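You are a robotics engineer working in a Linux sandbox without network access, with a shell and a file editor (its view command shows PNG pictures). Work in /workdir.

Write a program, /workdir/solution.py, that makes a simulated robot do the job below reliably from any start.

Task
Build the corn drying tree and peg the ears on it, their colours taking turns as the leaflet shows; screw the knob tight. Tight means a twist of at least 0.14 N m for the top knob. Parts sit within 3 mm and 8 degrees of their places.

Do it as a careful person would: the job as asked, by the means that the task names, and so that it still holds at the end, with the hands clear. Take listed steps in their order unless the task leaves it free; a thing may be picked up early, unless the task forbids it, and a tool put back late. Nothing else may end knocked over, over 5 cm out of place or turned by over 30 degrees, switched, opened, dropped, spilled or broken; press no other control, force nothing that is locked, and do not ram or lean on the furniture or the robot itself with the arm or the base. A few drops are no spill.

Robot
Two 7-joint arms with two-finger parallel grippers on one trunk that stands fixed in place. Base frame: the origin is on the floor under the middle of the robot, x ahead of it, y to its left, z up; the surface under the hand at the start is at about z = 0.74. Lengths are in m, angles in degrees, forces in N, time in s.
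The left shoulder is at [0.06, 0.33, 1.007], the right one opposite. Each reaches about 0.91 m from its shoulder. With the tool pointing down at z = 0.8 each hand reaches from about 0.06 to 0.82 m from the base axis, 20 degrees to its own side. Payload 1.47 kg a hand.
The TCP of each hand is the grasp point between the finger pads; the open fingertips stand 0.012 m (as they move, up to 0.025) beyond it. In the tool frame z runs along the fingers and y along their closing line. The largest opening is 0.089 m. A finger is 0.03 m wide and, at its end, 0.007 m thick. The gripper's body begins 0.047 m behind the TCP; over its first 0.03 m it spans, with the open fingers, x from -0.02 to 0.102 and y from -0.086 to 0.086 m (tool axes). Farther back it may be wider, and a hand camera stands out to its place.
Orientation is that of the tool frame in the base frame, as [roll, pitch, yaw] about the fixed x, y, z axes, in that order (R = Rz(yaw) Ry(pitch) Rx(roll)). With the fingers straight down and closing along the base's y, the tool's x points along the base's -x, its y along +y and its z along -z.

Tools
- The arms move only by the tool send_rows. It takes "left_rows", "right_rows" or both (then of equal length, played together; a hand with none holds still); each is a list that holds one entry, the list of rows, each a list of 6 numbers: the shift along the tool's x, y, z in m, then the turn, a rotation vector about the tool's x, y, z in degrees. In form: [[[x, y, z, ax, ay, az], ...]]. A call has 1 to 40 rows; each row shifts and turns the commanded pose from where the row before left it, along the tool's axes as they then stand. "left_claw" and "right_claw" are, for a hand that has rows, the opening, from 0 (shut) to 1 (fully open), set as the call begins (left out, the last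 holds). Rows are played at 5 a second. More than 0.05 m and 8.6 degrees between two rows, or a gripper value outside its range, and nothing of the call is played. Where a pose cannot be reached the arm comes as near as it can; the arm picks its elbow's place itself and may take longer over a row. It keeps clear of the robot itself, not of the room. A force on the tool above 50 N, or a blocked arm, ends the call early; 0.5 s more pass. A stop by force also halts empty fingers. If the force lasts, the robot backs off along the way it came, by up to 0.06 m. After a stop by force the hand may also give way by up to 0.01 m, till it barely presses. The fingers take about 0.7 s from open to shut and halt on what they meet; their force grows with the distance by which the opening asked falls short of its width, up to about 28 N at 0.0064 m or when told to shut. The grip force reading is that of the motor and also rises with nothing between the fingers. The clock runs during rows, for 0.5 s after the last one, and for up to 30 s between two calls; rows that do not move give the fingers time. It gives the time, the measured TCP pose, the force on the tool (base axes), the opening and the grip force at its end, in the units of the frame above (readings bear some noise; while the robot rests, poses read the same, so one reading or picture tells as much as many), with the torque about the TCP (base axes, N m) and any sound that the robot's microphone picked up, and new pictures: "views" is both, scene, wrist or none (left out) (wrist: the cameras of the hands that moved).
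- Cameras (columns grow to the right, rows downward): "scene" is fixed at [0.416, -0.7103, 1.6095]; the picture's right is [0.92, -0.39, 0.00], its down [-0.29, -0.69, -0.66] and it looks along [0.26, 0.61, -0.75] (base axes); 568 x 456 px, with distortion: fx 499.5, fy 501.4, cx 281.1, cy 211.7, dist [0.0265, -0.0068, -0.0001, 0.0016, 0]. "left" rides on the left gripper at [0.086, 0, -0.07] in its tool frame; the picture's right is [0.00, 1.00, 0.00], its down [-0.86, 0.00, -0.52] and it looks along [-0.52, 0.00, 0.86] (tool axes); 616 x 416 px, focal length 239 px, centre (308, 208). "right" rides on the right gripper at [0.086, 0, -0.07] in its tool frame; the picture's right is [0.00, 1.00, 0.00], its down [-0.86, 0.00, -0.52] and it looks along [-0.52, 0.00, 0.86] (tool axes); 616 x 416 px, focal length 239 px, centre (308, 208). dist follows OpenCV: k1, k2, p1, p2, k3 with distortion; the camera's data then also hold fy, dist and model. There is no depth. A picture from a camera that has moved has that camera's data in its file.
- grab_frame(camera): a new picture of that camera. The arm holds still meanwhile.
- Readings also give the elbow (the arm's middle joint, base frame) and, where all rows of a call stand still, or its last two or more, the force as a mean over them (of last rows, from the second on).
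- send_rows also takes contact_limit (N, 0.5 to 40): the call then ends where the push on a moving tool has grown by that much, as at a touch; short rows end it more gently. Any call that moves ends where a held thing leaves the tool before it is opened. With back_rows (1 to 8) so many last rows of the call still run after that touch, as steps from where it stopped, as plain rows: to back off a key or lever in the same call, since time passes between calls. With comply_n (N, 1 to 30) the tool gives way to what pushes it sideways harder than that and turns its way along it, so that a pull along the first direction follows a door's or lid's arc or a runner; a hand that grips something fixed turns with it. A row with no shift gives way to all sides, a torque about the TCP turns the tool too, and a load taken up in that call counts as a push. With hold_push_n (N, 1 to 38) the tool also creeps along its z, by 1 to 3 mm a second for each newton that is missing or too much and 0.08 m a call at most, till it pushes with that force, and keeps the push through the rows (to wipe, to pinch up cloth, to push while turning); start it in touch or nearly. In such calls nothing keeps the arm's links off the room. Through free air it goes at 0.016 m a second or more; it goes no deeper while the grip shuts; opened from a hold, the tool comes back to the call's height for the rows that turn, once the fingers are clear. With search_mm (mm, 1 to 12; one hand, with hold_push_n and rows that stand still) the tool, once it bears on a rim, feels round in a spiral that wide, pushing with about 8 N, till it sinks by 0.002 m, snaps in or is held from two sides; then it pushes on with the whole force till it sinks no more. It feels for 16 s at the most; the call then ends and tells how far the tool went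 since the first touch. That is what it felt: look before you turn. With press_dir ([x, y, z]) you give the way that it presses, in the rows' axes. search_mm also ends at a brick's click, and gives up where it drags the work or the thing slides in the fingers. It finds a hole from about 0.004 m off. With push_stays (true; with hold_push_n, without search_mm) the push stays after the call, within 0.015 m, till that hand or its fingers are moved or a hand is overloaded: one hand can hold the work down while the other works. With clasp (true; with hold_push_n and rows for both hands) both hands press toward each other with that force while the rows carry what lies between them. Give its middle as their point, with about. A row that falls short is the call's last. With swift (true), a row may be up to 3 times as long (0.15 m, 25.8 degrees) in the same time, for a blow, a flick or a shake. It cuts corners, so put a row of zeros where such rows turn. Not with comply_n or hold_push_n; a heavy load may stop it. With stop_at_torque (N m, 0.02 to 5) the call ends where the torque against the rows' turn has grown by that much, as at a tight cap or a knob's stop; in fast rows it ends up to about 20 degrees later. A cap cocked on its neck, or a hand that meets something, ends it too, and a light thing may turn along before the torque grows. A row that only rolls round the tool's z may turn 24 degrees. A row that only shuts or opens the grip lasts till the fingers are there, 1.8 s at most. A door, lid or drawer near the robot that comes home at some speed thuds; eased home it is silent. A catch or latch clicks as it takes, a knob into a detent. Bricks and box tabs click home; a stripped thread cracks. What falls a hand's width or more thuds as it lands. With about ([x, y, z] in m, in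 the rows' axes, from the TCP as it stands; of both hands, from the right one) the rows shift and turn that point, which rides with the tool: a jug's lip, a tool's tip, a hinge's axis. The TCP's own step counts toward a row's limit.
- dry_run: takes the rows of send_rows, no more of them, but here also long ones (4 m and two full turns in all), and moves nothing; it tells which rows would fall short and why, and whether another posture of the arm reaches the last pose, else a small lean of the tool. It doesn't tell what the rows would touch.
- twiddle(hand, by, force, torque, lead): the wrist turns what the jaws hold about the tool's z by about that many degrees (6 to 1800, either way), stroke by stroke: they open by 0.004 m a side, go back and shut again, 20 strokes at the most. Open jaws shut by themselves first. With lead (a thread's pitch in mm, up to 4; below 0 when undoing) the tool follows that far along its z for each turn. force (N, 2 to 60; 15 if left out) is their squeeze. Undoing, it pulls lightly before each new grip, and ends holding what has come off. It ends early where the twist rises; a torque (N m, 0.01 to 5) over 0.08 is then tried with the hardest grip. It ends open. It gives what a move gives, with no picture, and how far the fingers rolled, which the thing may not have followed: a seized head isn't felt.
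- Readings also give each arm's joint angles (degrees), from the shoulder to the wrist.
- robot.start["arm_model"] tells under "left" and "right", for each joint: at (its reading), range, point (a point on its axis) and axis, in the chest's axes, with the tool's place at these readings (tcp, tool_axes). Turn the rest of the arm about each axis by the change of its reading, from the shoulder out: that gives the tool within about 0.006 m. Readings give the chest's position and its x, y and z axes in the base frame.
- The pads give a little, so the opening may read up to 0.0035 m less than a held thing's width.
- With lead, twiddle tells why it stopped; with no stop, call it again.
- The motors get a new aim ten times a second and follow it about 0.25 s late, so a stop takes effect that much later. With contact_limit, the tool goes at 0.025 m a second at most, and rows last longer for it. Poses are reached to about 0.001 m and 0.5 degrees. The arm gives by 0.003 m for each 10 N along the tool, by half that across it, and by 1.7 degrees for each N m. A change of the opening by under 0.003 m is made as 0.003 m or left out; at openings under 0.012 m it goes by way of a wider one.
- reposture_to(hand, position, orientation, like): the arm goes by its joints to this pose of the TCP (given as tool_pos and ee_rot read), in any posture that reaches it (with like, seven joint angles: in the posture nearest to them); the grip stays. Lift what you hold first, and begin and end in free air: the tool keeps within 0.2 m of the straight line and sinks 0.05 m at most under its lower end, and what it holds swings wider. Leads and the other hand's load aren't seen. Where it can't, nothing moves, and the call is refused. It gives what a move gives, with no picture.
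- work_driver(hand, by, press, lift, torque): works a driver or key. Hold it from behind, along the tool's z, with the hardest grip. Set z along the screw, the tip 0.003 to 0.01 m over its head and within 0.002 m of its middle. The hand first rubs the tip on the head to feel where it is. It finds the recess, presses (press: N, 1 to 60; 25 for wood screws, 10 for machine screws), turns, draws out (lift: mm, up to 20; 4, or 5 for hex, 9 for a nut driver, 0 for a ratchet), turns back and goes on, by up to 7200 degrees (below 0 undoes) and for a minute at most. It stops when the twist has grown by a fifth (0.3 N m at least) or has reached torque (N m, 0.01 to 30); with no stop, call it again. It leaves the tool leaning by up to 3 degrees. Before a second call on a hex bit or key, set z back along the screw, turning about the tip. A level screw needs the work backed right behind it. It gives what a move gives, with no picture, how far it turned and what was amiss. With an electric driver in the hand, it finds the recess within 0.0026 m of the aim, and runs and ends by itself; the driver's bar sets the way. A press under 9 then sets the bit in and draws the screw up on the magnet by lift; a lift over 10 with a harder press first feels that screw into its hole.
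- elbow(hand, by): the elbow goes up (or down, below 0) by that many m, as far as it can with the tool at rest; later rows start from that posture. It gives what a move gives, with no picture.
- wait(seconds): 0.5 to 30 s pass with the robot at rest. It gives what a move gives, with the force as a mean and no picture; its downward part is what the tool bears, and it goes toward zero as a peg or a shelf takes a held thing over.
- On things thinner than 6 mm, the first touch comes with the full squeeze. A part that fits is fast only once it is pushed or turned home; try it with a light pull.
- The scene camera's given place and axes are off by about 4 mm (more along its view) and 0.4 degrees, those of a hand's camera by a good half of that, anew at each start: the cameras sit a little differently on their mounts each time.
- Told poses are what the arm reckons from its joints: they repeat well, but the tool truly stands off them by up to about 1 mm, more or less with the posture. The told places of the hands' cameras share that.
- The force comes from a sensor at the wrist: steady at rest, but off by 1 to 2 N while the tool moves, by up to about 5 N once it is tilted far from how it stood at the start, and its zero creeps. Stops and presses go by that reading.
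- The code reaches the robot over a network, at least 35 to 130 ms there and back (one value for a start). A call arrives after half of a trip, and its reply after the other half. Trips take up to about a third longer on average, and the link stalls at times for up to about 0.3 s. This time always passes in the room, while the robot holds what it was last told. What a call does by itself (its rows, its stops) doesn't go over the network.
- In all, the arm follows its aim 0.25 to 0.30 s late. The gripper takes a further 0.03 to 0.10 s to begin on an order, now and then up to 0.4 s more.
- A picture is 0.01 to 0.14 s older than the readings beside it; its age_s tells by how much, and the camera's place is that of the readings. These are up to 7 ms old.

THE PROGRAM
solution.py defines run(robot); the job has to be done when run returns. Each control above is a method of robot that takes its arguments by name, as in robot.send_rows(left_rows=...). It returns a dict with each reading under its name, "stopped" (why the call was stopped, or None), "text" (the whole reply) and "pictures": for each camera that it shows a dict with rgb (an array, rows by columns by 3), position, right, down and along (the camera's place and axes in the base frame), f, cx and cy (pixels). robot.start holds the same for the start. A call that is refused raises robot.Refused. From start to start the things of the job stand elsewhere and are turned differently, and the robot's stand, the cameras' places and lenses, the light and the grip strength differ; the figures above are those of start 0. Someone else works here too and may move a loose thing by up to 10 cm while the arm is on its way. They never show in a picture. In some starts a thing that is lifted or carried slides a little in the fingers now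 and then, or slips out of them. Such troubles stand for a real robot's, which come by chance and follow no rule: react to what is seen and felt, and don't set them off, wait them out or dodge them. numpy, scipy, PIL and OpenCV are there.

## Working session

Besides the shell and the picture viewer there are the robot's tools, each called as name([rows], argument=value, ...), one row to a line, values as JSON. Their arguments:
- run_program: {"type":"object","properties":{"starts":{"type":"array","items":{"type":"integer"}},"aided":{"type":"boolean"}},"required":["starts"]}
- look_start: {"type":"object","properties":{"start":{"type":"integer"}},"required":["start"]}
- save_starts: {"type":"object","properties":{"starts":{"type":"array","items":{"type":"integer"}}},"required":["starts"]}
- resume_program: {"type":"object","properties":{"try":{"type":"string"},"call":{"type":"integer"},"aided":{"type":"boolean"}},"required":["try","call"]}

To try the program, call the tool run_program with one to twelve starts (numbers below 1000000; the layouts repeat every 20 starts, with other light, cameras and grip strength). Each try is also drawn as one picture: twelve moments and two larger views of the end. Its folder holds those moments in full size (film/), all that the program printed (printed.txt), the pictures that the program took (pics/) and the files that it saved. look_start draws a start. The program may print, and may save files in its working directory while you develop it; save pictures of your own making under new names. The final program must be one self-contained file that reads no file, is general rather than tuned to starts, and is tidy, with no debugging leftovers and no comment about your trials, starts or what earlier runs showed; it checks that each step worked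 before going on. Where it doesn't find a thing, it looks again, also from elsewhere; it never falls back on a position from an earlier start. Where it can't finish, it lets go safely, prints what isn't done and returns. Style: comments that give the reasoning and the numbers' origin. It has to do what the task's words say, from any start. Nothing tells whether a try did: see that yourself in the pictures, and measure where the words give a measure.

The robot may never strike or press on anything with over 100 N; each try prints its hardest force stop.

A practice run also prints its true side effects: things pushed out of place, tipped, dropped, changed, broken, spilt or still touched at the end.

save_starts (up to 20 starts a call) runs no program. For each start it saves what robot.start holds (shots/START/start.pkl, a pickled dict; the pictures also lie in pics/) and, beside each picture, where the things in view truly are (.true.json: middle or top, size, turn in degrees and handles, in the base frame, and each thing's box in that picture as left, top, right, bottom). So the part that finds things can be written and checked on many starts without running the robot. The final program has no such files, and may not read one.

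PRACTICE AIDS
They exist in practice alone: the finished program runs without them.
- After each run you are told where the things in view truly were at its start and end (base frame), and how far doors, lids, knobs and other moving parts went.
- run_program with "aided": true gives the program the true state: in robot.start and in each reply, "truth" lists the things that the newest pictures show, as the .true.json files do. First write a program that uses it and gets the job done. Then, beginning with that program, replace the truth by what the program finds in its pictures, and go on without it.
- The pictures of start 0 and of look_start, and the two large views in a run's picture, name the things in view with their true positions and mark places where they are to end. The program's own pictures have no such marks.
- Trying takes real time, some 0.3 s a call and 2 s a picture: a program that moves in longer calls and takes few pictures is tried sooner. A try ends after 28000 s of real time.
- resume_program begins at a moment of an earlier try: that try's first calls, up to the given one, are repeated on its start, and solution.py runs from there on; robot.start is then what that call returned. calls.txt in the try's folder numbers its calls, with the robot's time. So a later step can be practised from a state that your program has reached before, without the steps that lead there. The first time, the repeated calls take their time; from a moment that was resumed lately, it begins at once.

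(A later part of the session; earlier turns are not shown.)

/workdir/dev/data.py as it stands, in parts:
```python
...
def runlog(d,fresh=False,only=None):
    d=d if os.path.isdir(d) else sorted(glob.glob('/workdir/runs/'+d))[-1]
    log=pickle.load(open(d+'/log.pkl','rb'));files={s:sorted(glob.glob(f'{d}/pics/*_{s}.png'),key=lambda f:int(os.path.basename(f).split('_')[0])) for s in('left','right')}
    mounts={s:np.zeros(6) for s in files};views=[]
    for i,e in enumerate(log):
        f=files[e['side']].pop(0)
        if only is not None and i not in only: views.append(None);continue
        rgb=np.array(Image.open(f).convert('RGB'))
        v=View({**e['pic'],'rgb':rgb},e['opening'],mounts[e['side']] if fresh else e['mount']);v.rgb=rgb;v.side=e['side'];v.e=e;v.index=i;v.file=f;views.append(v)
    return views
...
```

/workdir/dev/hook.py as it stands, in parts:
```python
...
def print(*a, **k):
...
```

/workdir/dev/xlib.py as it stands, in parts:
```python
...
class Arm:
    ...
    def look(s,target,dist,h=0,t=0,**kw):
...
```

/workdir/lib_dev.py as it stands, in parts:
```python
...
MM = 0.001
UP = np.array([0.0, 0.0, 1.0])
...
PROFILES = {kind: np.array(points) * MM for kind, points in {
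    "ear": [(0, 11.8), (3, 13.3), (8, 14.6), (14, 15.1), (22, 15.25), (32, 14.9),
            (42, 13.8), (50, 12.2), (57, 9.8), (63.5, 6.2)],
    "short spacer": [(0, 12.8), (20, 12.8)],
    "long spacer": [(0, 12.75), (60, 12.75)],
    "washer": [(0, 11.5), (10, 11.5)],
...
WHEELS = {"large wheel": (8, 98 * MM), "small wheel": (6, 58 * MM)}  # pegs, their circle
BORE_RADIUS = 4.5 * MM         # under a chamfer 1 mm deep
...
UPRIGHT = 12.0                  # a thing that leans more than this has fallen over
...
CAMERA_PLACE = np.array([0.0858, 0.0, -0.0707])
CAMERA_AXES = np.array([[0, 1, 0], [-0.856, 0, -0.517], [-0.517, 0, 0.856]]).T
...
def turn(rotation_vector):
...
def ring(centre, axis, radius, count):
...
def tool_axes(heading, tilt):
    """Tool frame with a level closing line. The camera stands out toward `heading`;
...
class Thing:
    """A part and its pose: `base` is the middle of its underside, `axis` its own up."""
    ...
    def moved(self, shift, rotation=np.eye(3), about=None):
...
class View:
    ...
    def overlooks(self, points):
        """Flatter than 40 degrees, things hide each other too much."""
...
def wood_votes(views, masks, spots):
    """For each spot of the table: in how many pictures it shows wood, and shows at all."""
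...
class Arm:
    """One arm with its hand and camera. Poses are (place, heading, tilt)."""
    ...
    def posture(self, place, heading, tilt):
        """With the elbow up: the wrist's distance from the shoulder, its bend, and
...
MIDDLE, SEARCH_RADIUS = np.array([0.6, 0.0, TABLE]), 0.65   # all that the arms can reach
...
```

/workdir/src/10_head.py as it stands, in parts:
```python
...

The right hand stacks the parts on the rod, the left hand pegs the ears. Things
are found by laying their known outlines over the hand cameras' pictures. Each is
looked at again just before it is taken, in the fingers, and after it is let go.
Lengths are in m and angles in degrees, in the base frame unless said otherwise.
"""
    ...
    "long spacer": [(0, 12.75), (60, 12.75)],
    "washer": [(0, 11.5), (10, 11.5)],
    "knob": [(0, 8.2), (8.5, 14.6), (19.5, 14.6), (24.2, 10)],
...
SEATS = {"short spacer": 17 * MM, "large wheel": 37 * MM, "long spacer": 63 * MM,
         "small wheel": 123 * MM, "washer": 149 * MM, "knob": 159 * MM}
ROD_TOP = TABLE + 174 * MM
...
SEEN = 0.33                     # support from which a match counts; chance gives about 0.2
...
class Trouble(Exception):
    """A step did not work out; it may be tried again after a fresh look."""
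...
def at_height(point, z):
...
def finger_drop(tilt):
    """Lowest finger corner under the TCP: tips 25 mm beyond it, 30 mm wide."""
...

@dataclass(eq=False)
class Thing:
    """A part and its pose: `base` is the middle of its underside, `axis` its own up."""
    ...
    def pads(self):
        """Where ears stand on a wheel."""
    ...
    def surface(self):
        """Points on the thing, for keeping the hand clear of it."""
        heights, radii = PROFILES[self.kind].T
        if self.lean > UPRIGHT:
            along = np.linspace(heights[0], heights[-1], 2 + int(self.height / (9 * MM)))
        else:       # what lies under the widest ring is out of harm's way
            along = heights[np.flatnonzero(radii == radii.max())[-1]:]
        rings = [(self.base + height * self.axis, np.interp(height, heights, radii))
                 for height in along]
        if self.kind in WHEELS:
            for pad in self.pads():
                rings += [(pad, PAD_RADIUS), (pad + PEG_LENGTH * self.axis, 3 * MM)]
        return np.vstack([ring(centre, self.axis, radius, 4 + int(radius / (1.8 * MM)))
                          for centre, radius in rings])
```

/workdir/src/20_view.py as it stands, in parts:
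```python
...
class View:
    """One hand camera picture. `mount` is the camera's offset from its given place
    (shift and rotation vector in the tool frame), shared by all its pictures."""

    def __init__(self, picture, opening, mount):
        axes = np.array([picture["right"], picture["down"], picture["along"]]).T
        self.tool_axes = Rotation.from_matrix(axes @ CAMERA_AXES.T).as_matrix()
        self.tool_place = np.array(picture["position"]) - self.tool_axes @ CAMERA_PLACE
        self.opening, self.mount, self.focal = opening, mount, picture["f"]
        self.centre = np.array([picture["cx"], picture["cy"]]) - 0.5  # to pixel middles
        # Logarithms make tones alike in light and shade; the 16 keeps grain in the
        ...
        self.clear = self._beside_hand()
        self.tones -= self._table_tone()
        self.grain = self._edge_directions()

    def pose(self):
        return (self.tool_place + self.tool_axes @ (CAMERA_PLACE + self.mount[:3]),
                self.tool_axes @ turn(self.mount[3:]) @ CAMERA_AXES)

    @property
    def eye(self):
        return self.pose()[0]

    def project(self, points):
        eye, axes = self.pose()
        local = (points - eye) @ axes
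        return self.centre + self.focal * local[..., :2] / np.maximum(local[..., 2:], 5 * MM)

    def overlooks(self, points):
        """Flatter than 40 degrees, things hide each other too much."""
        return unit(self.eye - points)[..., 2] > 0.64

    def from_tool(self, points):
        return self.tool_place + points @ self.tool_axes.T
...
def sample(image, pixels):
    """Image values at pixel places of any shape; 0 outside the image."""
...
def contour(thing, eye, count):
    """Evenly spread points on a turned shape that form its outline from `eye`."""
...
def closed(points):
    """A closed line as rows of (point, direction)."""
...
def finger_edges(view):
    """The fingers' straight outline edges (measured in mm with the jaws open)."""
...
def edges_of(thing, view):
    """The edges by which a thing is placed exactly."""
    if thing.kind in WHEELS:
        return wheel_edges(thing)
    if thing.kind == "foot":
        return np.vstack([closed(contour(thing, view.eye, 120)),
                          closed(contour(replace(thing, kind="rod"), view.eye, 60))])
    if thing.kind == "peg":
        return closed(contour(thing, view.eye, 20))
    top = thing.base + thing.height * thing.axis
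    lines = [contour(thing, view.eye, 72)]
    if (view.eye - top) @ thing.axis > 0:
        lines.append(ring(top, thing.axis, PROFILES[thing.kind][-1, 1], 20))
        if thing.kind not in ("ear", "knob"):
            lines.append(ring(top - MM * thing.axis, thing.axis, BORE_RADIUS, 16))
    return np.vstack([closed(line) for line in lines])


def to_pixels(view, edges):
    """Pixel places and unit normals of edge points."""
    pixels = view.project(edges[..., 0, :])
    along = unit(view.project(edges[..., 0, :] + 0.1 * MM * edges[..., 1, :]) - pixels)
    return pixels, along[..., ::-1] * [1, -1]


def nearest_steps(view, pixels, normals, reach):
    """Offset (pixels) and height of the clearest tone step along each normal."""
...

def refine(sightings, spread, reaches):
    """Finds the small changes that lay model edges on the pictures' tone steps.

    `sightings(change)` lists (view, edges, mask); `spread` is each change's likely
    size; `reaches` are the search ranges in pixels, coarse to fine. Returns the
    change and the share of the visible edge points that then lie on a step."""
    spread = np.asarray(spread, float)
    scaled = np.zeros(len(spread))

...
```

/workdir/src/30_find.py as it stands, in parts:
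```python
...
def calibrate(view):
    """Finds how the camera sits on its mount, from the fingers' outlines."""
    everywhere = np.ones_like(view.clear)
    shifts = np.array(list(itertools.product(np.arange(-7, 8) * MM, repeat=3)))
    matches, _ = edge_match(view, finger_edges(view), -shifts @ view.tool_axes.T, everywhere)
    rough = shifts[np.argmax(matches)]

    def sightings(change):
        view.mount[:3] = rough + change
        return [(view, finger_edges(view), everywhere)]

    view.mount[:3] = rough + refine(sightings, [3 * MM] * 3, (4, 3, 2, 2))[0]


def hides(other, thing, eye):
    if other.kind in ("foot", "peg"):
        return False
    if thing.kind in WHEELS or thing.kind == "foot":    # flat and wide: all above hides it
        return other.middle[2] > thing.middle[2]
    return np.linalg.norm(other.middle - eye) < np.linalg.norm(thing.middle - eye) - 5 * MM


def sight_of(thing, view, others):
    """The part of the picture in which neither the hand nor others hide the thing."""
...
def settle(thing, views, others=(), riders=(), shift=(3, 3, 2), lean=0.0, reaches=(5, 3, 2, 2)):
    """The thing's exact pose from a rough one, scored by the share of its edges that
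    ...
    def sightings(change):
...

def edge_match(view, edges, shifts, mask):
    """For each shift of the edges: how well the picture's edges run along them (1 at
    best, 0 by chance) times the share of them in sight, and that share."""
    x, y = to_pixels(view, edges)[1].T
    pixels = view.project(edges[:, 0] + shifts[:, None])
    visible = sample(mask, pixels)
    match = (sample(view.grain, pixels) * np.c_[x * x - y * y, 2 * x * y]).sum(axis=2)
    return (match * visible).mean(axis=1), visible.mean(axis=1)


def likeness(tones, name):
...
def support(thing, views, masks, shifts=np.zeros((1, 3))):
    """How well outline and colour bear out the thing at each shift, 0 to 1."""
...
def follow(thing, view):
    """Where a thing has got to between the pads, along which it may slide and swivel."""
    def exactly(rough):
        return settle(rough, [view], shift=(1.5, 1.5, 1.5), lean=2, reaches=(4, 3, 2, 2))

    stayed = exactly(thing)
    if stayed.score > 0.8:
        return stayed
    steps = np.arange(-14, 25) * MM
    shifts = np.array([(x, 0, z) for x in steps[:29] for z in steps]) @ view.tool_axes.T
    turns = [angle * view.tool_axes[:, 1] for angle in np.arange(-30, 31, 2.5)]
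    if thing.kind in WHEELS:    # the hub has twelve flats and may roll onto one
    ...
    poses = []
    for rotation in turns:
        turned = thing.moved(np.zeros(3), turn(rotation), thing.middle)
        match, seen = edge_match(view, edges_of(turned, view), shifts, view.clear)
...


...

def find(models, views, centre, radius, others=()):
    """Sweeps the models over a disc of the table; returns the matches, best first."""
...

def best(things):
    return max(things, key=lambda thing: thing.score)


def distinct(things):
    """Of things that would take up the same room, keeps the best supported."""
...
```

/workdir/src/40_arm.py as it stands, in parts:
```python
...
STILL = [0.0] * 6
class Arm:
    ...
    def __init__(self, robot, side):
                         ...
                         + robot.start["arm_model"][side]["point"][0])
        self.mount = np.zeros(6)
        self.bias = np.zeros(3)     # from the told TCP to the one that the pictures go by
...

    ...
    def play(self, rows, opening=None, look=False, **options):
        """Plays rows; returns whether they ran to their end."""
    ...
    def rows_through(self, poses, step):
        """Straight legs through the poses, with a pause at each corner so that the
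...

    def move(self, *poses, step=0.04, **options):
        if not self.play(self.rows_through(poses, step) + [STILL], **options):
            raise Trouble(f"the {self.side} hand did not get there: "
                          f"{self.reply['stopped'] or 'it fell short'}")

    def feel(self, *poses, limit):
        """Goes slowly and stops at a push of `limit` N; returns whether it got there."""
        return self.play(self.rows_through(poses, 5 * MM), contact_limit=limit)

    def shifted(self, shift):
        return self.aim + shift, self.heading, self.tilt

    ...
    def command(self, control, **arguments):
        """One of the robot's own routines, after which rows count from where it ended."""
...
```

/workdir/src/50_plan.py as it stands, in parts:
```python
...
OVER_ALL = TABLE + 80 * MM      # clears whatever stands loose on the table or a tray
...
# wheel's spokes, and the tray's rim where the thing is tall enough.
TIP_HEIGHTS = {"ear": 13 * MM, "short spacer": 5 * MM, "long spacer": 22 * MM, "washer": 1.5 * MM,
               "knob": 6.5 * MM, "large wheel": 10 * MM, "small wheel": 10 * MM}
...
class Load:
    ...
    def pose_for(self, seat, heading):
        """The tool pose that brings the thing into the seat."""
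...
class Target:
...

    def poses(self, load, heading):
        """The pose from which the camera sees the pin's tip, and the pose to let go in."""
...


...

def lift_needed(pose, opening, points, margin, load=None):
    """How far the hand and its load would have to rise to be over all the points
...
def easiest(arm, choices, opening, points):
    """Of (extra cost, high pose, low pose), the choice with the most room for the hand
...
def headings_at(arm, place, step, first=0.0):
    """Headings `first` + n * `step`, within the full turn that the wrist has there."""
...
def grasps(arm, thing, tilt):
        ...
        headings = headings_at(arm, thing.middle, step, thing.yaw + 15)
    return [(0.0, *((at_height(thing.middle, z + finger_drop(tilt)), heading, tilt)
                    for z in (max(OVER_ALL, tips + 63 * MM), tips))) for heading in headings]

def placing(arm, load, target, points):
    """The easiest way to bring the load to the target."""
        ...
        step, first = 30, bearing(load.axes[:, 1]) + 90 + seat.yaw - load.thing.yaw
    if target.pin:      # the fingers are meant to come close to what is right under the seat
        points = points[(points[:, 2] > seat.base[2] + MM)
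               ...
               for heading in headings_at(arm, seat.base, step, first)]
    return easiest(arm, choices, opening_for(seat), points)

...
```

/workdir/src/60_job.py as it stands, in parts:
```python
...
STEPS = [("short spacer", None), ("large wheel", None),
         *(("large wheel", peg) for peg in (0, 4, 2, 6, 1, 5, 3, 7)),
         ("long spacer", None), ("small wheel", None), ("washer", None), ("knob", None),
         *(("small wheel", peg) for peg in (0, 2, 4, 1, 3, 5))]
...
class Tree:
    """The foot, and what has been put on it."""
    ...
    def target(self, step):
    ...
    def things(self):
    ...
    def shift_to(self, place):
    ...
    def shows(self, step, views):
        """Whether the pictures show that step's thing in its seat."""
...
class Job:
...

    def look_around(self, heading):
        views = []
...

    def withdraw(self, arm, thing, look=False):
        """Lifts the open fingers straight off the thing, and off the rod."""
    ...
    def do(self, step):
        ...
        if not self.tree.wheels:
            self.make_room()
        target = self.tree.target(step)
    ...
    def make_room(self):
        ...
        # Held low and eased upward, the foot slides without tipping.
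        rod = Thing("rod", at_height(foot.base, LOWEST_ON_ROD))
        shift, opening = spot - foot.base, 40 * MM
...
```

View /workdir/v/a.png

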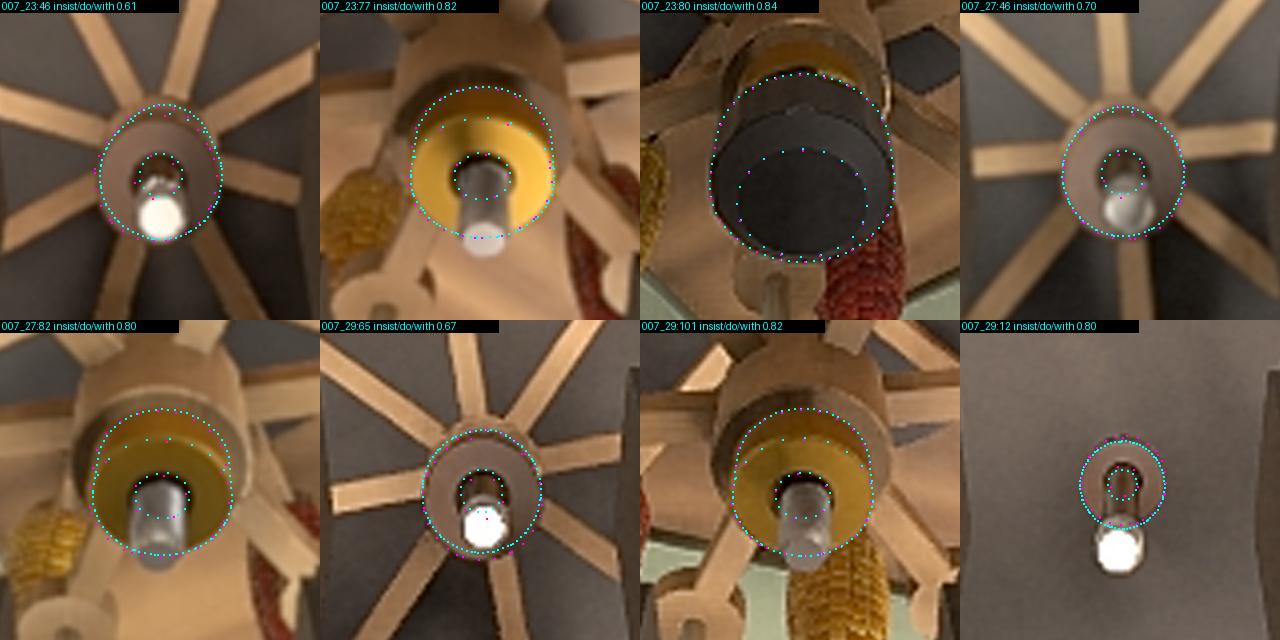

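```bash
cd /workdir && cat > dev/t10.py <<'E'
from data import *
import re
s=pickle.load(open('/workdir/shots/0/start.pkl','rb'))
print(np.array(s['arm_model']['right']['range']).tolist())
class R: start=s
A={'l':Arm(R,'left'),'r':Arm(R,'right')}
for d in sys.argv[1:]:
  for l in open(f'/workdir/runs/{d}/trace.txt'):
    m=re.match(r'([\d.]+) (\w) (\S+) \[(.*?)\] h(\S+) t(\S+) .* q(\[.*?\])',l)
    if not m or 'PIC' not in l: continue
    a=A[m[2]];p=np.array(m[4].split(),float)/1000;h,t=float(m[5]),float(m[6]);q=np.array(eval(m[7]))
    span,bend,roll=a.posture(p,h,t)
    sw=np.degrees(np.arcsin(abs(np.sin(np.radians(q[1]))*np.sin(np.radians(q[2])))))
    if sw>35 or q[3]>155 or q[5]<20: print(d[-2:],m[1],m[2],m[3][:10],(p*1000).round(),h,t,f'span{span:.3f} bend{bend:.0f} roll{roll:.0f} sw{sw:.0f}',q)
E
python3 dev/t10.py 007_start23 007_start27 | head -50
```

```text
[[-175.0, 175.0], [-116.0, 118.0], [-175.0, 175.0], [-3.0, 181.0], [-175.0, 175.0], [-95.0, 178.0], [-175.0, 175.0]]
23 82.7 l pick/trave [304.  65. 849.] -95.0 40.0 span0.241 bend36 roll-124 sw4 [  50  -16  -15  161   71   32 -122]
23 109.0 r pick/trave [ 388. -261.  849.] 60.0 40.0 span0.218 bend37 roll124 sw36 [ 52 -40 -66 171   6  14 -79]
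23 195.6 l pick/trave [314. 253. 845.] -15.0 -0.0 span0.208 bend44 roll2 sw3 [ 12 -30   6 167   4  44  -2]
23 217.7 l pick/trave [311. 477. 846.] 35.0 0.0 span0.231 bend42 roll5 sw6 [-18 -25 -14 162  -9  42  11]
23 237.9 l pick/trave [336. 394. 845.] 15.0 -0.0 span0.224 bend42 roll2 sw3 [ -7 -26  -6 164  -4  42   5]
23 258.1 l pick/trave [364. 226. 845.] -5.0 -0.0 span0.259 bend40 roll14 sw3 [ 11 -17   9 157   4  40  11]
23 300.9 r pick/trave [300. -49. 858.] 95.0 40.0 span0.247 bend34 roll121 sw43 [102 -44 -81 166 -25  11 -51]
23 319.8 r insist/do/ [502.  68. 963.] 80.0 40.0 span0.444 bend34 roll85 sw35 [ 143  -36 -101  121  -16   23  -36]
23 448.9 r pick/trave [ 526. -295.  844.] -7.0 -0.0 span0.401 bend43 roll-11 sw43 [ 78  44 -82 123  51  62 -24]
23 457.7 r line_up/tr [502.  68. 977.] 33.0 0.0 span0.562 bend73 roll-9 sw44 [ 89  46 -74  80  44  85 -16]
23 465.0 r insist/do/ [502.  68. 959.] 33.0 0.0 span0.556 bend70 roll-9 sw43 [ 89  46 -71  83  44  82 -16]
23 468.3 r pick/trave [301.   9. 844.] 55.0 0.0 span0.350 bend41 roll0 sw36 [142  36 -90 135  46  55 -34]
23 476.6 r line_up/tr [503.  69. 967.] 40.0 0.0 span0.560 bend71 roll-2 sw42 [ 88  45 -71  82  43  83 -22]
23 483.6 r insist/do/ [505.  70. 959.] 40.0 -1.0 span0.564 bend72 roll-2 sw41 [ 86  45 -68  80  41  82 -21]
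27 82.5 r pick/trave [403.  34. 848.] -5.0 40.0 span0.377 bend37 roll-120 sw31 [-51 -32 105 138 -20  15  86]
27 304.0 r pick/trave [388. -78. 857.] 85.0 40.0 span0.291 bend35 roll122 sw58 [-74  58  86 153 -58  22 -27]
27 312.2 r line_up/tr [562.  95. 992.] 80.0 40.0 span0.508 bend41 roll77 sw54 [-28  55  82 101 -42  39 -22]
27 322.9 r insist/do/ [562.  94. 962.] 80.0 40.0 span0.501 bend38 roll81 sw54 [-28  56  78 103 -43  35 -22]
27 759.8 l insist/do/ [563.  94. 977.] -30.0 -1.0 span0.531 bend71 roll-5 sw44 [-98 -45  99  91  44  84 -32]
27 764.4 l pick/trave [483. 467. 845.] 15.0 -0.0 span0.378 bend42 roll-3 sw44 [-119  -44   94  128   52   62  -40]
27 773.7 l line_up/tr [619. 103. 984.] -20.0 0.0 span0.573 bend75 roll2 sw46 [-113  -48  106   76   46   88  -23]
27 780.5 l insist/do/ [620. 104. 979.] -20.0 1.0 span0.567 bend72 roll2 sw47 [-112  -49  105   78   47   86  -23]
27 784.6 l pick/trave [687. 370. 846.] 5.0 0.0 span0.559 bend58 roll1 sw54 [-141  -61  112   80   57   76  -27]
27 792.8 l line_up/tr [525. 138. 985.] -20.0 -0.0 span0.483 bend67 roll2 sw42 [-86 -42  88 104  42  81 -27]
27 799.6 l insist/do/ [525. 139. 979.] -20.0 0.0 span0.480 bend66 roll2 sw41 [-86 -41  88 105  42  80 -27]
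27 804.2 l pick/trave [480. 255. 845.] 55.0 0.0 span0.361 bend41 roll65 sw58 [-87 -58  87 131  63  72  21]
27 828.6 l pick/trave [597. 490. 848.] 45.0 12.0 span0.447 bend35 roll38 sw54 [-130  -56  102  112   62   57   -8]
27 837.4 l line_up/tr [583. 149. 985.] -30.0 13.0 span0.470 bend51 roll-14 sw38 [-90 -38  92 107  48  66 -42]
27 844.5 l insist/do/ [581. 151. 981.] -30.0 13.0 span0.467 bend50 roll-14 sw37 [-90 -37  92 108  47  65 -42]
27 848.9 l pick/trave [517. 383. 845.] 5.0 -0.0 span0.394 bend43 roll-2 sw43 [-112  -43   97  125   51   61  -38]
27 857.6 l line_up/tr [504.  85. 984.] -50.0 -0.0 span0.486 bend67 roll-21 sw37 [-80 -37  91 104  37  78 -48]
27 869.5 l pick/trave [610. 255. 844.] 15.0 0.0 span0.487 bend50 roll23 sw51 [-116  -54  106  102   56   70  -11]
27 878.2 l line_up/tr [599.  50. 984.] -50.0 1.0 span0.573 bend74 roll-23 sw41 [-110  -45  112   76   42   85  -45]
27 885.0 l insist/do/ [599.  52. 981.] -50.0 1.0 span0.571 bend73 roll-23 sw41 [-109  -45  111   78   42   84  -46]
```

```bash
cd /workdir && python3 - <<'E'
import re
p='src/20_view.py';s=open(p).read()
old=s[s.index('    top = thing.base + thing.height * thing.axis\n'):s.index('def to_pixels')]
new='''    top = thing.base + thing.height * thing.axis
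    lines = [closed(contour(thing, view.eye, 72))]
    if (view.eye - top) @ thing.axis > 0:
        lines.append(closed(ring(top, thing.axis, PROFILES[thing.kind][-1, 1], 20)))
        if thing.kind not in ("ear", "knob"):   # a bore, and what shows of its far end
            lines.append(closed(ring(top - MM * thing.axis, thing.axis, BORE_RADIUS, 16)))
            far_end = closed(ring(thing.base + MM * thing.axis, thing.axis, BORE_RADIUS, 32))
            rays = view.eye - far_end[:, 0]
            exits = far_end[:, 0] + rays * (thing.height - MM) / (rays @ thing.axis)[:, None]
            lines.append(far_end[np.linalg.norm(exits - top, axis=1) < BORE_RADIUS])
    return np.vstack(lines)


'''
s=s.replace(old,new)
old=s[s.index('def refine('):]
new='''def refine(sightings, about, spread, reaches):
    """Finds the small shift and turn about a point that lay model edges on tone steps.

    `sightings(shift, rotation)` lists (view, edges, mask); `spread` is the likely size
    of the shift's and the turn's parts; `reaches` are the search ranges in pixels,
    coarse to fine. Also returns the share of the visible edge points that lie on a step."""
    spread, scaled = np.asarray(spread, float), np.zeros(6)
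    nudges = np.diag(0.01 * spread)[:, None]

    def motion():
        return (scaled * spread)[:3], turn((scaled * spread)[3:])

    for reach in reaches:
        found = []
        for view, edges, mask in sightings(*motion()):
            pixels, normals = to_pixels(view, edges)
            nudged = view.project(edges[:, 0] + nudges[..., :3]
                                  + np.cross(np.radians(nudges[..., 3:]), edges[:, 0] - about))
            found.append((((nudged - pixels) * normals).sum(axis=2).T / 0.01,
                          *nearest_steps(view, pixels, normals, reach), sample(mask, pixels) > 0.99))
        slopes, offsets, steps, visible = (np.concatenate(part) for part in zip(*found))
        trust = visible * np.clip(steps / 0.12 - 0.25, 0, 1)    # grain makes steps of 0.03
        update = np.zeros(6)
        for _ in range(5):      # reweighted least squares, so that stray steps lose their say
            weights = trust / (1 + ((offsets - slopes @ update) / (0.3 * reach)) ** 2)
            update = np.linalg.solve(slopes.T * weights @ slopes + np.eye(6),
                                     slopes.T * weights @ offsets - scaled)
        scaled += update
    on_step = (trust > 0.25) & (np.abs(offsets - slopes @ update) < 1.0)
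    return *motion(), on_step.sum() / max(visible.sum(), 30)


'''
s=s.replace(old,new);open(p,'w').write(s)
p='src/30_find.py';s=open(p).read()
old=s[s.index('    shifts = np.array(list(itertools.product(np.arange(-7, 8)'):s.index('def hides')]
new='''    fingers = finger_edges(view)
    shifts = np.array(list(itertools.product(np.arange(-7, 8) * MM, repeat=3)))
    rough = shifts[np.argmax(edge_match(view, fingers, shifts, everywhere)[0])]
    fine, _, _ = refine(lambda shift, _: [(view, fingers + [rough + shift, 0 * UP], everywhere)],
                        view.tool_place, [3 * MM] * 3 + [0] * 3, (4, 3, 2, 2))
    view.mount[:] = -(rough + fine) @ view.tool_axes


'''
s=s.replace(old,new)
old=s[s.index('    def sightings(change):\n        motion'):s.index('def edge_match')]
new='''    def sightings(*motion):
        return [(view, edges_of(part.moved(*motion, thing.middle), view), mask)
                for part, view, mask in parts]

    spin = 4.0 if thing.kind in WHEELS or thing.lean > UPRIGHT else 0.0
    *motion, share = refine(sightings, thing.middle, [*np.multiply(shift, MM), lean, lean, spin],
                            reaches)
    return replace(thing.moved(*motion, thing.middle), score=share)


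'''
s=s.replace(old,new);open(p,'w').write(s)
# the mount is a shift only
p='src/20_view.py';s=open(p).read()
s=s.replace('''offset from its given place
    (shift and rotation vector in the tool frame), shared by all its pictures."""''','''offset from its given place
    in the tool frame, shared by all its pictures."""''')
old=s[s.index('    def pose(self):'):s.index('        return self.centre + self.focal')]
new='''    @property
    def eye(self):
        return self.from_tool(CAMERA_PLACE + self.mount)

    def project(self, points):
        local = (points - self.eye) @ (self.tool_axes @ CAMERA_AXES)
'''
s=s.replace(old,new);open(p,'w').write(s)
p='src/40_arm.py';s=open(p).read();s=s.replace('self.mount = np.zeros(6)','self.mount = np.zeros(3)');open(p,'w').write(s)
p='dev/data.py';s=open(p).read();s=s.replace('np.zeros(6)','np.zeros(3)').replace("e['mount'])","e['mount'][:3])");open(p,'w').write(s)
E
cat > dev/t11.py <<'E'
from data import *
V=runlog('007_start0',only=[0,1,9,10])
for v in V[:2]:
    m=v.mount.copy();v.mount=np.zeros(3);calibrate(v);print(m*1000,v.mount*1000)
v=V[9];t=Thing(**v.e['fits'][0][0])
steps=np.arange(-14,25)*MM
shifts=np.array([(x,0,z) for x in steps[:29] for z in steps])@v.tool_axes.T
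for a in np.arange(-12,13,2):
    tt=t.moved(np.zeros(3),turn(a*v.tool_axes[:,1]),t.middle)
    m,s=edge_match(v,edges_of(tt,v),shifts,v.clear);sc=m/np.maximum(s,.6);i=np.argmax(sc-5*np.linalg.norm(shifts,axis=1))
    f=settle(tt.moved(shifts[i]),[v],shift=(1.5,1.5,1.5),lean=2,reaches=(4,3,2,2))
    g=settle(tt.moved(shifts[i]),[v],shift=(1.5,1.5,1.5),lean=2,reaches=(2,2,2))
    print(a,(shifts[i]*1000).round(1),sc[i].round(2),((f.middle-t.middle)*1000).round(1),np.degrees(f.axis[:2]).round(1),round(f.score,2),np.degrees(g.axis[:2]).round(1),round(g.score,2))
print([x for x in v.e['truth'] if 'short' in x['name']],t.middle)
E
python3 dev/t11.py
```

```text
[-3.179  2.225 -0.524] [-3.178  2.225 -0.524]
[-0.383  1.566  3.721] [-0.383  1.566  3.721]
-12 [-1.7 -4.6  1.1] 0.75 [-2.3 -4.8 -1.6] [5.1 8.3] 0.88 [3.2 8.8] 0.83
-10 [-1.7 -4.7 -0.3] 0.75 [-2.3 -4.9 -1.9] [4.9 7.9] 0.86 [3.7 8.1] 0.91
-8 [-1.7 -4.8 -1.7] 0.74 [-2.  -4.9 -2.3] [3.1 8. ] 0.89 [3.  7.7] 0.88
-6 [-0.5 -1.5  6.5] 0.78 [-0.5 -1.2  7.1] [0.5 3.1] 0.86 [0.5 3.1] 0.85
-4 [-1.2 -3.4 -0.4] 0.8 [-1.9 -4.4 -1.6] [2.7 6.2] 0.84 [2.2 5.1] 0.79
-2 [-0.9 -2.4  3.1] 0.81 [-0.8 -2.   3.8] [-0.2  0.4] 0.96 [-0.2  0.4] 0.96
0 [-0.9 -2.5  1.7] 0.81 [-0.9 -2.3  2.8] [-0.5 -0.5] 0.94 [-0.4 -0.6] 0.94
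2 [-0.9 -2.5  1.7] 0.81 [-0.9 -2.3  2.3] [-0.6 -1. ] 0.94 [-0.6 -1. ] 0.94
4 [-0.9 -2.5  1.7] 0.78 [-1.  -2.4  1.8] [-0.9 -1.7] 0.99 [-1.  -1.7] 0.99
6 [-1.  -2.6  0.2] 0.74 [-1.1 -2.6  0.8] [-1.3 -2.7] 0.88 [-1.4 -2.7] 0.88
8 [-1.  -2.6  0.2] 0.66 [-1.1 -2.7  0.6] [-1.5 -3.1] 0.83 [-1.6 -3. ] 0.84
10 [-1.6 -4.3 -3.9] 0.63 [-1.3 -3.1 -1.7] [-2.2 -5.3] 0.73 [-3.4 -8.3] 0.68
12 [-1.6 -4.4 -5.3] 0.6 [-1.7 -4.  -5.4] [ -4.5 -10.4] 0.73 [ -4.5 -10.9] 0.73
[{'name': 'short spacer', 'centre': [0.617, -0.1, 0.955], 'size': [0.026, 0.026, 0.02], 'yaw': -5.0, 'tilt': 1, 'foot_top_z': [0.945, 0.965]}] [ 0.617 -0.098  0.953]
```

```bash
cd /workdir && for r in 23 27 29; do grep -A2 -B1 "place_exactly \(washer\|knob\).* n1" runs/007_start$r/trace.txt | sed 's/  */ /g; s/ F\[.*q\[[^]]*\]//' | cut -c1-130; done
cat > dev/t12.py <<'E'
from data import *
# top-down rectified picture round a point
d,i,z=sys.argv[1],int(sys.argv[2]),float(sys.argv[3])
v=runlog(d,only=[i])[i];t=Thing(**v.e['fits'][0][1])
xs=np.arange(-130,130,.33)*MM;P=np.stack(np.meshgrid(-xs[200:-200],-xs,indexing='ij'),-1)+t.base[:2];P=np.dstack([P,np.full(P.shape[:2],z)])
im=sample(v.rgb,v.project(P)).copy()
for k in range(-12,13): cv2.line(im,(int((k*10+130)/.33),0),(int((k*10+130)/.33),8),(255,0,0),1)
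for k in range(-6,7): y=int(im.shape[0]/2+k*10/.33);cv2.line(im,(int(130/.33)+45,y),(int(130/.33)+55,y),(255,0,0),1)
Image.fromarray(im).save('v/a.png')
E
python3 dev/t12.py 007_start23 75 0.750
```

```text
 fit place_exactly washer [302.1 8.7 744. ] d[2.1 1.2 0. ] ax[0. 0.] yaw0.0 s0.94 n4
 fit place_exactly knob [ 97.4 -410.9 755.9] d[-0.7 3.3 -0.7] ax[-14.8 55.3] yaw0.0 s0.24 n1
 fit place_exactly purple ear [553. 293.3 744. ] d[ 0.5 -1.7 0. ] ax[0. 0.] yaw0.0 s0.91 n4
 fit place_exactly purple ear [396.7 342.2 744. ] d[ 1.7 -0.3 0. ] ax[0. 0.] yaw0.0 s0.93 n3
--
468.3 r pick/travel/go/move [301.3 8.6 844.4] h55 t0 w36.4 PIC75 
 fit place_exactly washer [302.9 9.1 744. ] d[1.3 0.5 0. ] ax[0. 0.] yaw0.0 s0.86 n1
472.3 r insist/do/pick/feel [303.4 9.5 769.5] h55 t0 w36.4 
473.4 r insist/do/pick/set_opening [303.4 9.6 769.6] h55 t0 w24.0 
--
490.8 l pick/travel/go/move [304.9 120.8 844.5] h-65 t-0 w42.0 PIC78 
 fit place_exactly knob [304.6 123.2 744. ] d[-0.1 2. 0. ] ax[0. 0.] yaw0.0 s0.91 n1
495.1 l insist/do/pick/feel [304.3 123. 774.9] h-65 t0 w42.0 stopped in row 16 (left hand): the force on the tool changed by as mu
496.3 l insist/do/pick/set_opening [304.7 122.7 775.7] h-65 t0 w30.0 
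511.9 l pick/travel/go/move [395.4 -21.7 844.4] h-45 t-0 w36.1 PIC80 
 fit place_exactly washer [397.1 -21.9 744. ] d[ 0.5 -0.5 0. ] ax[0. 0.] yaw0.0 s0.91 n1
515.9 l insist/do/pick/feel [396.9 -22.1 769.9] h-45 t-0 w36.1 
517.0 l insist/do/pick/set_opening [397. -22. 770.1] h-45 t-0 w23.5 
--
 fit track small wheel [562.4 94.8 863.1] d[0.6 0.4 0.1] ax[-0.1 -0.3] yaw9.0 s0.77 n6
 fit place_exactly washer [1011.2 -317. 744. ] d[-3.8 0.5 0. ] ax[0. 0.] yaw0.0 s0.57 n1
 fit place_exactly knob [409.3 89.3 744. ] d[-0.7 -0.7 0. ] ax[0. 0.] yaw0.0 s0.78 n5
 fit place_exactly purple ear [482.7 467. 740. ] d[ 0.2 -0.5 0. ] ax[0. 0.] yaw0.0 s0.97 n2
--
583.3 l pick/travel/go/move [409.5 89.3 844.9] h-135 t-0 w42.0 PIC95 
 fit place_exactly knob [409.7 88.4 744. ] d[ 0.4 -0.9 0. ] ax[0. 0.] yaw0.0 s0.89 n1
587.2 l insist/do/pick/feel [409.4 88. 775.5] h-135 t-0 w42.0 
588.9 l insist/do/pick/set_opening [409.6 88.2 776.1] h-135 t0 w29.1 
625.8 r pick/travel/go/move [ 439. -164.8 845.2] h-35 t-0 w36.4 PIC99 
 fit place_exactly washer [ 440.5 -165.3 744. ] d[0.8 0. 0. ] ax[0. 0.] yaw0.0 s0.97 n1
629.9 r insist/do/pick/feel [ 440.8 -165.2 770.1] h-35 t-0 w36.4 
631.0 r insist/do/pick/set_opening [ 440.8 -165.2 770.1] h-35 t-0 w23.7 
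```

View /workdir/v/a.png

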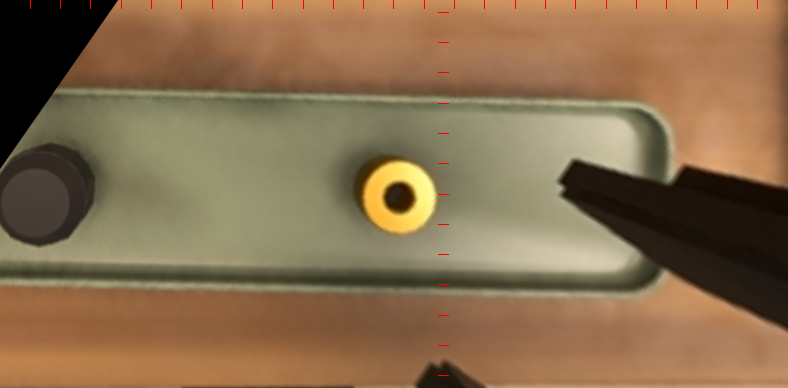

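```bash
cd /workdir && cat > dev/t13.py <<'E'
from data import *
ims=[]
for d in ['006_start36','007_start0','007_start23','007_start27','007_start29']:
    V=[v for v in runlog(d,only=range(2,8)) if v]
    xs=np.arange(-130,131)*5*MM;P=np.stack(np.meshgrid(-xs,-xs,[0.],indexing='ij'),-1).reshape(-1,3)+MIDDLE
    w,s=wood_votes(V,[v.clear for v in V],P)
    im=np.zeros((len(P),3),np.uint8);im[s>.5]=(60,60,90);im[(w>.3*s)&(s>.5)]=(200,140,60);im[(w>1.5)]=(255,220,120)
    col=sum(sample(v.rgb,v.project(P))*(sample(v.clear,v.project(P))*v.overlooks(P))[:,None] for v in V)/np.maximum(s,.01)[:,None]
    ims.append(np.vstack([im.reshape(261,261,3),col.clip(0,255).astype(np.uint8).reshape(261,261,3)]))
Image.fromarray(np.hstack(ims)).save('v/a.png')
E
python3 dev/t13.py
```

```text
(no output)
```

View /workdir/v/a.png

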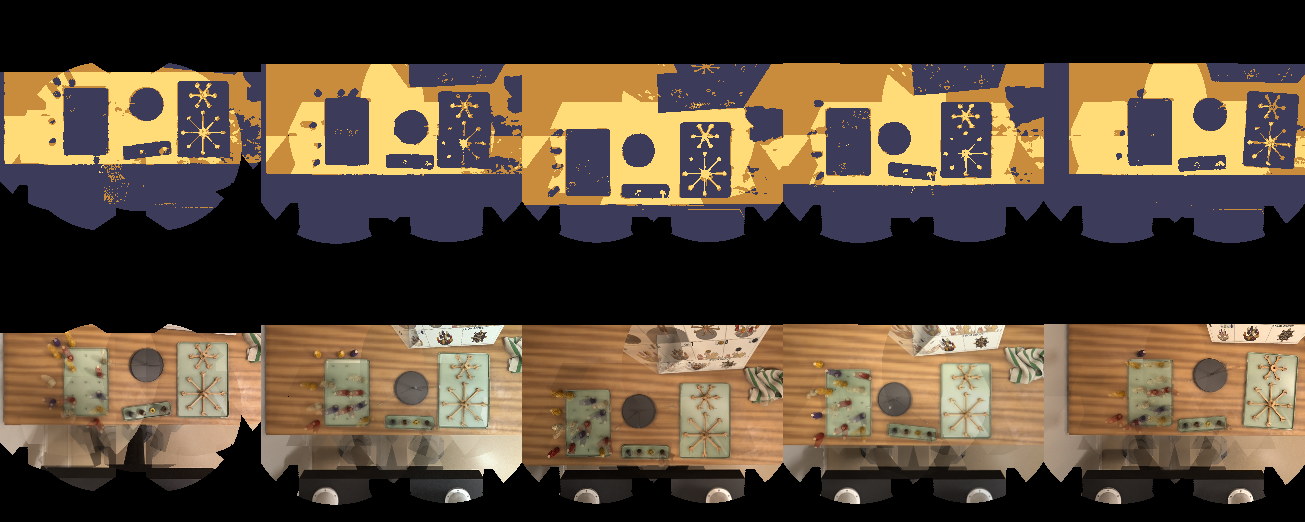

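```bash
cd /workdir && for r in 23 27; do grep -B3 "tighten" runs/007_start$r/trace.txt | sed 's/  */ /g; s/insist.do.//' | cut -c1-330; done; grep twiddle runs/007_start27/calls.txt | cut -c1-400; ls runs/007_start27
```

```text
500.9 l do/put/lower/move [501. 70.1 952.2] h-30 t0 w30.0 F[ 0.3 -0.1 0. ] Tz0.0 q[-14, 12, 48, 109, -11, 63, 8] 
502.4 l do/put/lower/feel [501.1 69.1 938.8] h-30 t0 w30.0 F[-0.4 -0.5 0.5] Tz-0.02 q[-13, 14, 47, 110, -11, 61, 9] stopped in row 5 (left hand): the force on the tool changed by as much as was asked; the commanded pose now li
503.4 l put/set_opening [500.9 70.3 938.9] h-30 t0 w41.5 F[-0.1 -0.7 0.2] Tz-0.01 q[-13, 13, 47, 110, -11, 61, 9] 
504.4 l tighten/move [501. 70.3 938.9] h-30 t0 w41.5 F[ 0.1 -0.7 0.2] Tz-0.01 q[-13, 13, 47, 110, -11, 61, 9] 
545.3 l tighten/command [501.4 68.7 936.3] h-207 t0 w44.9 F[ 0.4 -0.5 0.1] Tz-0.01 q[-13, 15, 48, 110, -13, 62, -167] fingers rolled: 720.0 | strokes: 5
596.1 l tighten/command [501.8 68.5 934.4] h-208 t-0 w44.4 F[ 0.2 -0.5 0.2] Tz0.0 q[-20, 17, 55, 110, -16, 61, -165] fingers rolled: 720.0 | strokes: 5
646.3 l tighten/command [501.2 68.8 932.1] h-202 t0 w44.4 F[ 0.4 -0.6 0.3] Tz-0.01 q[-5, 13, 38, 110, -10, 61, -164] fingers rolled: 720.0 | strokes: 5
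666.4 l tighten/command [501.1 69.1 932.2] h-35 t0 w44.4 F[ 0.2 -0.5 -0.3] Tz-0.01 q[11, 10, 21, 111, -5, 59, 0] fingers rolled: 1.0 | strokes: 2 | stopped: the twist at the wrist rose to the torque asked for
595.4 l do/put/lower/move [563.1 94.7 953. ] h-30 t-0 w29.1 F[-0.5 -0.2 0.3] Tz-0.01 q[-105, -31, 118, 96, 29, 71, -24] 
597.0 l do/put/lower/feel [562.9 94.1 939.5] h-30 t-0 w29.1 F[-0.9 0.2 1. ] Tz-0.03 q[-105, -32, 118, 97, 30, 70, -24] stopped in row 5 (left hand): the force on the tool changed by as much as was asked; the commanded pose now li
598.1 l put/set_opening [562.9 94.1 939.5] h-30 t-0 w42.3 F[-0.7 0. 0.7] Tz-0.01 q[-105, -32, 118, 97, 30, 70, -24] 
599.2 l tighten/move [562.2 94.5 939.6] h-30 t-0 w42.3 F[-0.5 -0.3 0.7] Tz-0.01 q[-104, -31, 118, 98, 29, 69, -24] 
649.5 l tighten/command [561.7 94.3 937.5] h-30 t-0 w44.5 F[-0.8 0.1 0.6] Tz-0.01 q[-97, -45, 102, 96, 45, 77, -33] fingers rolled: 720.0 | strokes: 6
700.2 l tighten/command [563.2 93.5 935.4] h-31 t-1 w44.5 F[-0.7 0. 0.4] Tz-0.01 q[-97, -46, 101, 96, 45, 78, -34] fingers rolled: 720.0 | strokes: 6
758.3 l tighten/command [562.6 93.7 932. ] h-30 t-1 w44.5 F[-1. 0.1 0.7] Tz-0.01 q[-97, -48, 101, 96, 46, 78, -34] fingers rolled: 682.0 | strokes: 7 | stopped: the twist at the wrist rose to the torque asked for
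181 649.5 s twiddle
182 700.2 s twiddle
183 758.3 s twiddle
calls.txt
film
film.png
log.pkl
pics
printed.txt
solution.py
trace.txt
```

```bash
cd /workdir && python3 - <<'E'
def sub(p, old, new):
    s=open(p).read(); assert s.count(old)==1,(p,old,s.count(old)); open(p,'w').write(s.replace(old,new))
def between(p,a,b,new):
    s=open(p).read(); i=s.index(a); j=s.index(b,i) if b else len(s); open(p,'w').write(s[:i]+new+s[j:])
open('dev/ed.py','w').write('''def sub(p, old, new):
    p='/workdir/src/'+p;s=open(p).read(); assert s.count(old)==1,(p,old,s.count(old)); open(p,'w').write(s.replace(old,new))
def between(p,a,b,new):
    p='/workdir/src/'+p;s=open(p).read(); i=s.index(a); j=s.index(b,i) if b else len(s); open(p,'w').write(s[:i]+new+s[j:])
''')
p='src/10_head.py'
between(p,'The right hand stacks','Lengths are in m','''One hand works at a time, whichever has the easier reach. Things are found by laying
their known outlines over the hand cameras' pictures. Each is looked at again just
before it is taken, in the fingers, and after it is let go, and is felt into its
seat. After any mishap the whole table is looked over afresh.
''')
sub(p,'"washer": [(0, 11.5), (10, 11.5)]','"washer": [(0, 11.7), (10, 11.7)]')
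sub(p,'''        if self.kind in WHEELS:
            for pad in self.pads():''','''        if self.kind == "foot":
            rings.append((self.base + SEATS["short spacer"] * UP, self.radius / 2))
        if self.kind in WHEELS:
            for pad in self.pads():''')
p='src/30_find.py'
between(p,'def find(','def best(','''def find(models, views, spots, others=()):
    """Sweeps the models over the spots of the table; returns the matches, best first."""
    model, spots = models[-1], spots * [1, 1, 0]
    centre = spots.mean(axis=0)
    masks = [sight_of(model.moved(centre), view, others) for view in views]
    # Only spots that show the thing's colour in most pictures are worth a closer look.
    votes, voters = np.zeros((2, len(spots)))
    window = np.ones([1 + 2 * round(300 * model.radius)] * 2)
    for view, mask in zip(views, masks):
        alike = cv2.dilate(cv2.blur(likeness(view.tones, model.name), (3, 3)), window)
        pixels = view.project(spots + model.middle)
        voting = sample(cv2.dilate(mask, window), pixels) * view.overlooks(spots + model.middle)
        votes += voting * (sample(alike, pixels) > 0.4)
        voters += voting
    spots = spots[votes > 0.55 * voters]
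    if model.kind in WHEELS:    # coloured like the table, so the hub's top narrows it down
        top = closed(ring(at_height(centre, model.base[2] + model.height), UP, model.radius, 16))
        match, seen = sum(np.array(edge_match(view, top, spots - centre, mask))
                          * view.overlooks(spots + model.middle)
                          for view, mask in zip(views, masks))
        spots = spots[np.argsort(-match / (seen + 0.5))[:200]]
    matches = []
    tiles = np.round(spots / (40 * MM))     # the outline hardly changes within a tile
    for tile in np.unique(tiles, axis=0):
        within = spots[(tiles == tile).all(axis=1)]
        for model in models:
            placed, shifts = model.moved(within.mean(axis=0)), within - within.mean(axis=0)
            scores = support(placed, views, masks, shifts)
            matches += [replace(placed.moved(shifts[index]), score=scores[index])
                        for index in np.argsort(-scores)[:8] if scores[index] > SEEN]
    return distinct(matches)


''')
p='src/40_arm.py'
between(p,'    def move(self','    def feel(','''    def move(self, *poses, step=0.04, **options):
        """Goes through free air. A miss is made good once: a load may have left the
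        commanded pose elsewhere than reckoned."""
        for way in (poses, poses[-1:]):
            if self.play(self.rows_through(way, step) + [STILL], **options):
                return
            if self.reply["stopped"]:
                raise Trouble(f"the {self.side} hand was stopped: {self.reply['stopped']}")
        raise Trouble(f"the {self.side} hand fell short of its aim")

''')
s=open(p).read().rstrip('\n')+'''

    def keep_elbow_up(self):
        """Left to itself the elbow wanders sideways, toward the wall or over the table."""
        pitch, roll = np.radians(self.joints[1:3])
        if abs(np.sin(pitch) * np.sin(roll)) > 0.35:    # its hinge is 20 degrees off level
            self.command("elbow", by=0.25)


'''
open(p,'w').write(s)
p='src/50_plan.py'
between(p,'TIP_HEIGHTS =','@dataclass\nclass Load','''TIP_HEIGHTS = {"ear": 13 * MM, "short spacer": 3.5 * MM, "long spacer": 32 * MM, "washer": 1.5 * MM,
               "knob": 7.5 * MM, "large wheel": 10 * MM, "small wheel": 10 * MM}
# A tilt adds reach. At 40 degrees the rod passes in front of the palm, so that a part
# can be led far down it. A lying thing is stood up by a quarter turn of the tilt.
TILTS, TILTS_LYING = (0, 12, 24, 40), range(-30, 61, 10)


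''')
between(p,'    def poses(self, load','def lift_needed','''    def choice(self, load, heading):
        """For `easiest`: a cost, the pose from which the camera sees the pin's tip, and
        the pose to let go in. Where the rod would meet the hand, a part has to slide
        the rest of its way, and that is the cost."""
        place, *attitude = load.pose_for(self.seat, heading)
        over, early = 75 * MM, 0.0
        if self.on_rod:
            tip = ring(at_height(self.seat.base, ROD_TOP), UP, 4 * MM, 8)
            over = self.pin + 28 * MM
            early = lift_needed((place, *attitude), opening_for(self.seat), tip, 3 * MM)
        return early / (10 * MM), (place + over * UP, *attitude), (place + early * UP, *attitude)


def opening_for(thing):
    """No wider than need be: the small parts' tray is only 54 mm wide inside."""
    return 2 * thing.radius + 10 * MM


''')
between(p,'    return [(0.0, *((at_height(thing.middle','def placing','''    # The thing is to lie against the middle of the pads, 8 mm beyond the TCP.
    return [(0.0, *((at_height(thing.middle - 8 * MM * tool_axes(heading, tilt)[:, 2],
                               z + finger_drop(tilt)), heading, tilt)
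                    for z in (max(OVER_ALL, tips + 63 * MM), tips))) for heading in headings]


''')
between(p,'    if target.pin:      # the fingers','    return easiest(arm, choices','''    if target.pin:      # the hand is meant to come close to the pin and what is under it
        points = points[np.hypot(*(points - seat.base).T[:2]) > 20 * MM]
    choices = [target.choice(load, heading) for heading in headings_at(arm, seat.base, step, first)]
''')
E
cat > dev/t14.py <<'E'
from data import *
import re
# shows(): present/absent in recorded surveys
for d in ['007_start0','007_start23','007_start27','007_start29']:
    log=pickle.load(open(f'/workdir/runs/{d}/log.pkl','rb'))
    idx=[i for i,e in enumerate(log) if 'look_around' in e['who']];groups=[idx[k:k+6] for k in range(0,len(idx),6)];last=None
    for g in groups:
        tr=None;placed=[]
        for e in log[:g[-1]+1]:
            for a,b in e['fits']:
                t=Thing(**b)
                if t.score<.5: continue
                if t.kind=='foot': tr=tr or Tree(t);tr.shift_to(t.base)
                if t.kind in WHEELS and .76<t.base[2]<.9: tr.shift_to(t.middle);tr.wheels[t.kind]=t
            if 'withdraw' in e['who'] and 'make_room' not in e['who']: placed.append(1)
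        n=len(placed)
        if n==last: continue
        last=n;V=[v for v in runlog(d,only=g) if v];out=[]
        nxt=[k for k in range(n,20) if STEPS[k][1] is None][:1]
        for k in sorted({n-1,n,*nxt}):
            if not 0<=k<20: continue
            tr.done=STEPS[:min(k,n)];seat=tr.target(STEPS[k]).seat;others=tr.things()
            W=[v for v in V if v.overlooks(seat.base)];M=[sight_of(seat,v,others[2:]) for v in W]
            f=settle(seat,W,others[2:],shift=(1.5,1.5,1),lean=2)
            m,s=sum(np.array(edge_match(v,edges_of(f,v),np.zeros((1,3)),k_)) for v,k_ in zip(W,M))
            out.append(f"{'+' if k<n else '-'}{seat.name} s{f.score:.2f} o{(m/max(s,.7))[0]:.2f} c{support(f,W,M)[0]:.2f} d{np.linalg.norm(f.middle-seat.middle)*1000:.1f}")
        print(d[-2:],g[0],n,' | '.join(out))
E
sed -i 's/LOWEST_ON_ROD/0.814/g' src/60_job.py; python3 dev/t14.py
```

```text
t0 2 0 -short spacer s0.21 o-0.07 c-0.00 d0.5
23 2 0 -short spacer s0.16 o-0.04 c-0.01 d2.3
23 47 11 +long spacer s0.78 o0.64 c0.35 d0.8 | -small wheel s0.27 o-0.02 c-0.01 d1.6
27 2 0 -short spacer s0.15 o-0.09 c-0.01 d2.1
27 47 11 +long spacer s0.76 o0.60 c0.37 d0.5 | -small wheel s0.20 o0.02 c0.01 d1.0
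27 83 13 +washer s0.73 o0.65 c0.28 d1.3 | -knob s0.39 o0.21 c0.01 d3.1
29 2 0 -short spacer s0.14 o-0.09 c-0.01 d0.6
29 15 1 +short spacer s0.70 o0.57 c0.57 d0.8 | -large wheel s0.08 o-0.05 c-0.01 d1.0
29 48 9 +red ear s0.78 o0.82 c0.83 d0.6 | -red ear s0.19 o0.09 c0.00 d1.7 | -long spacer s0.42 o0.12 c0.05 d2.3
29 66 11 +long spacer s0.67 o0.59 c0.36 d0.9 | -small wheel s0.23 o0.05 c0.04 d0.7
29 102 13 +washer s0.65 o0.62 c0.23 d0.7 | -knob s0.36 o0.12 c0.01 d2.7
```

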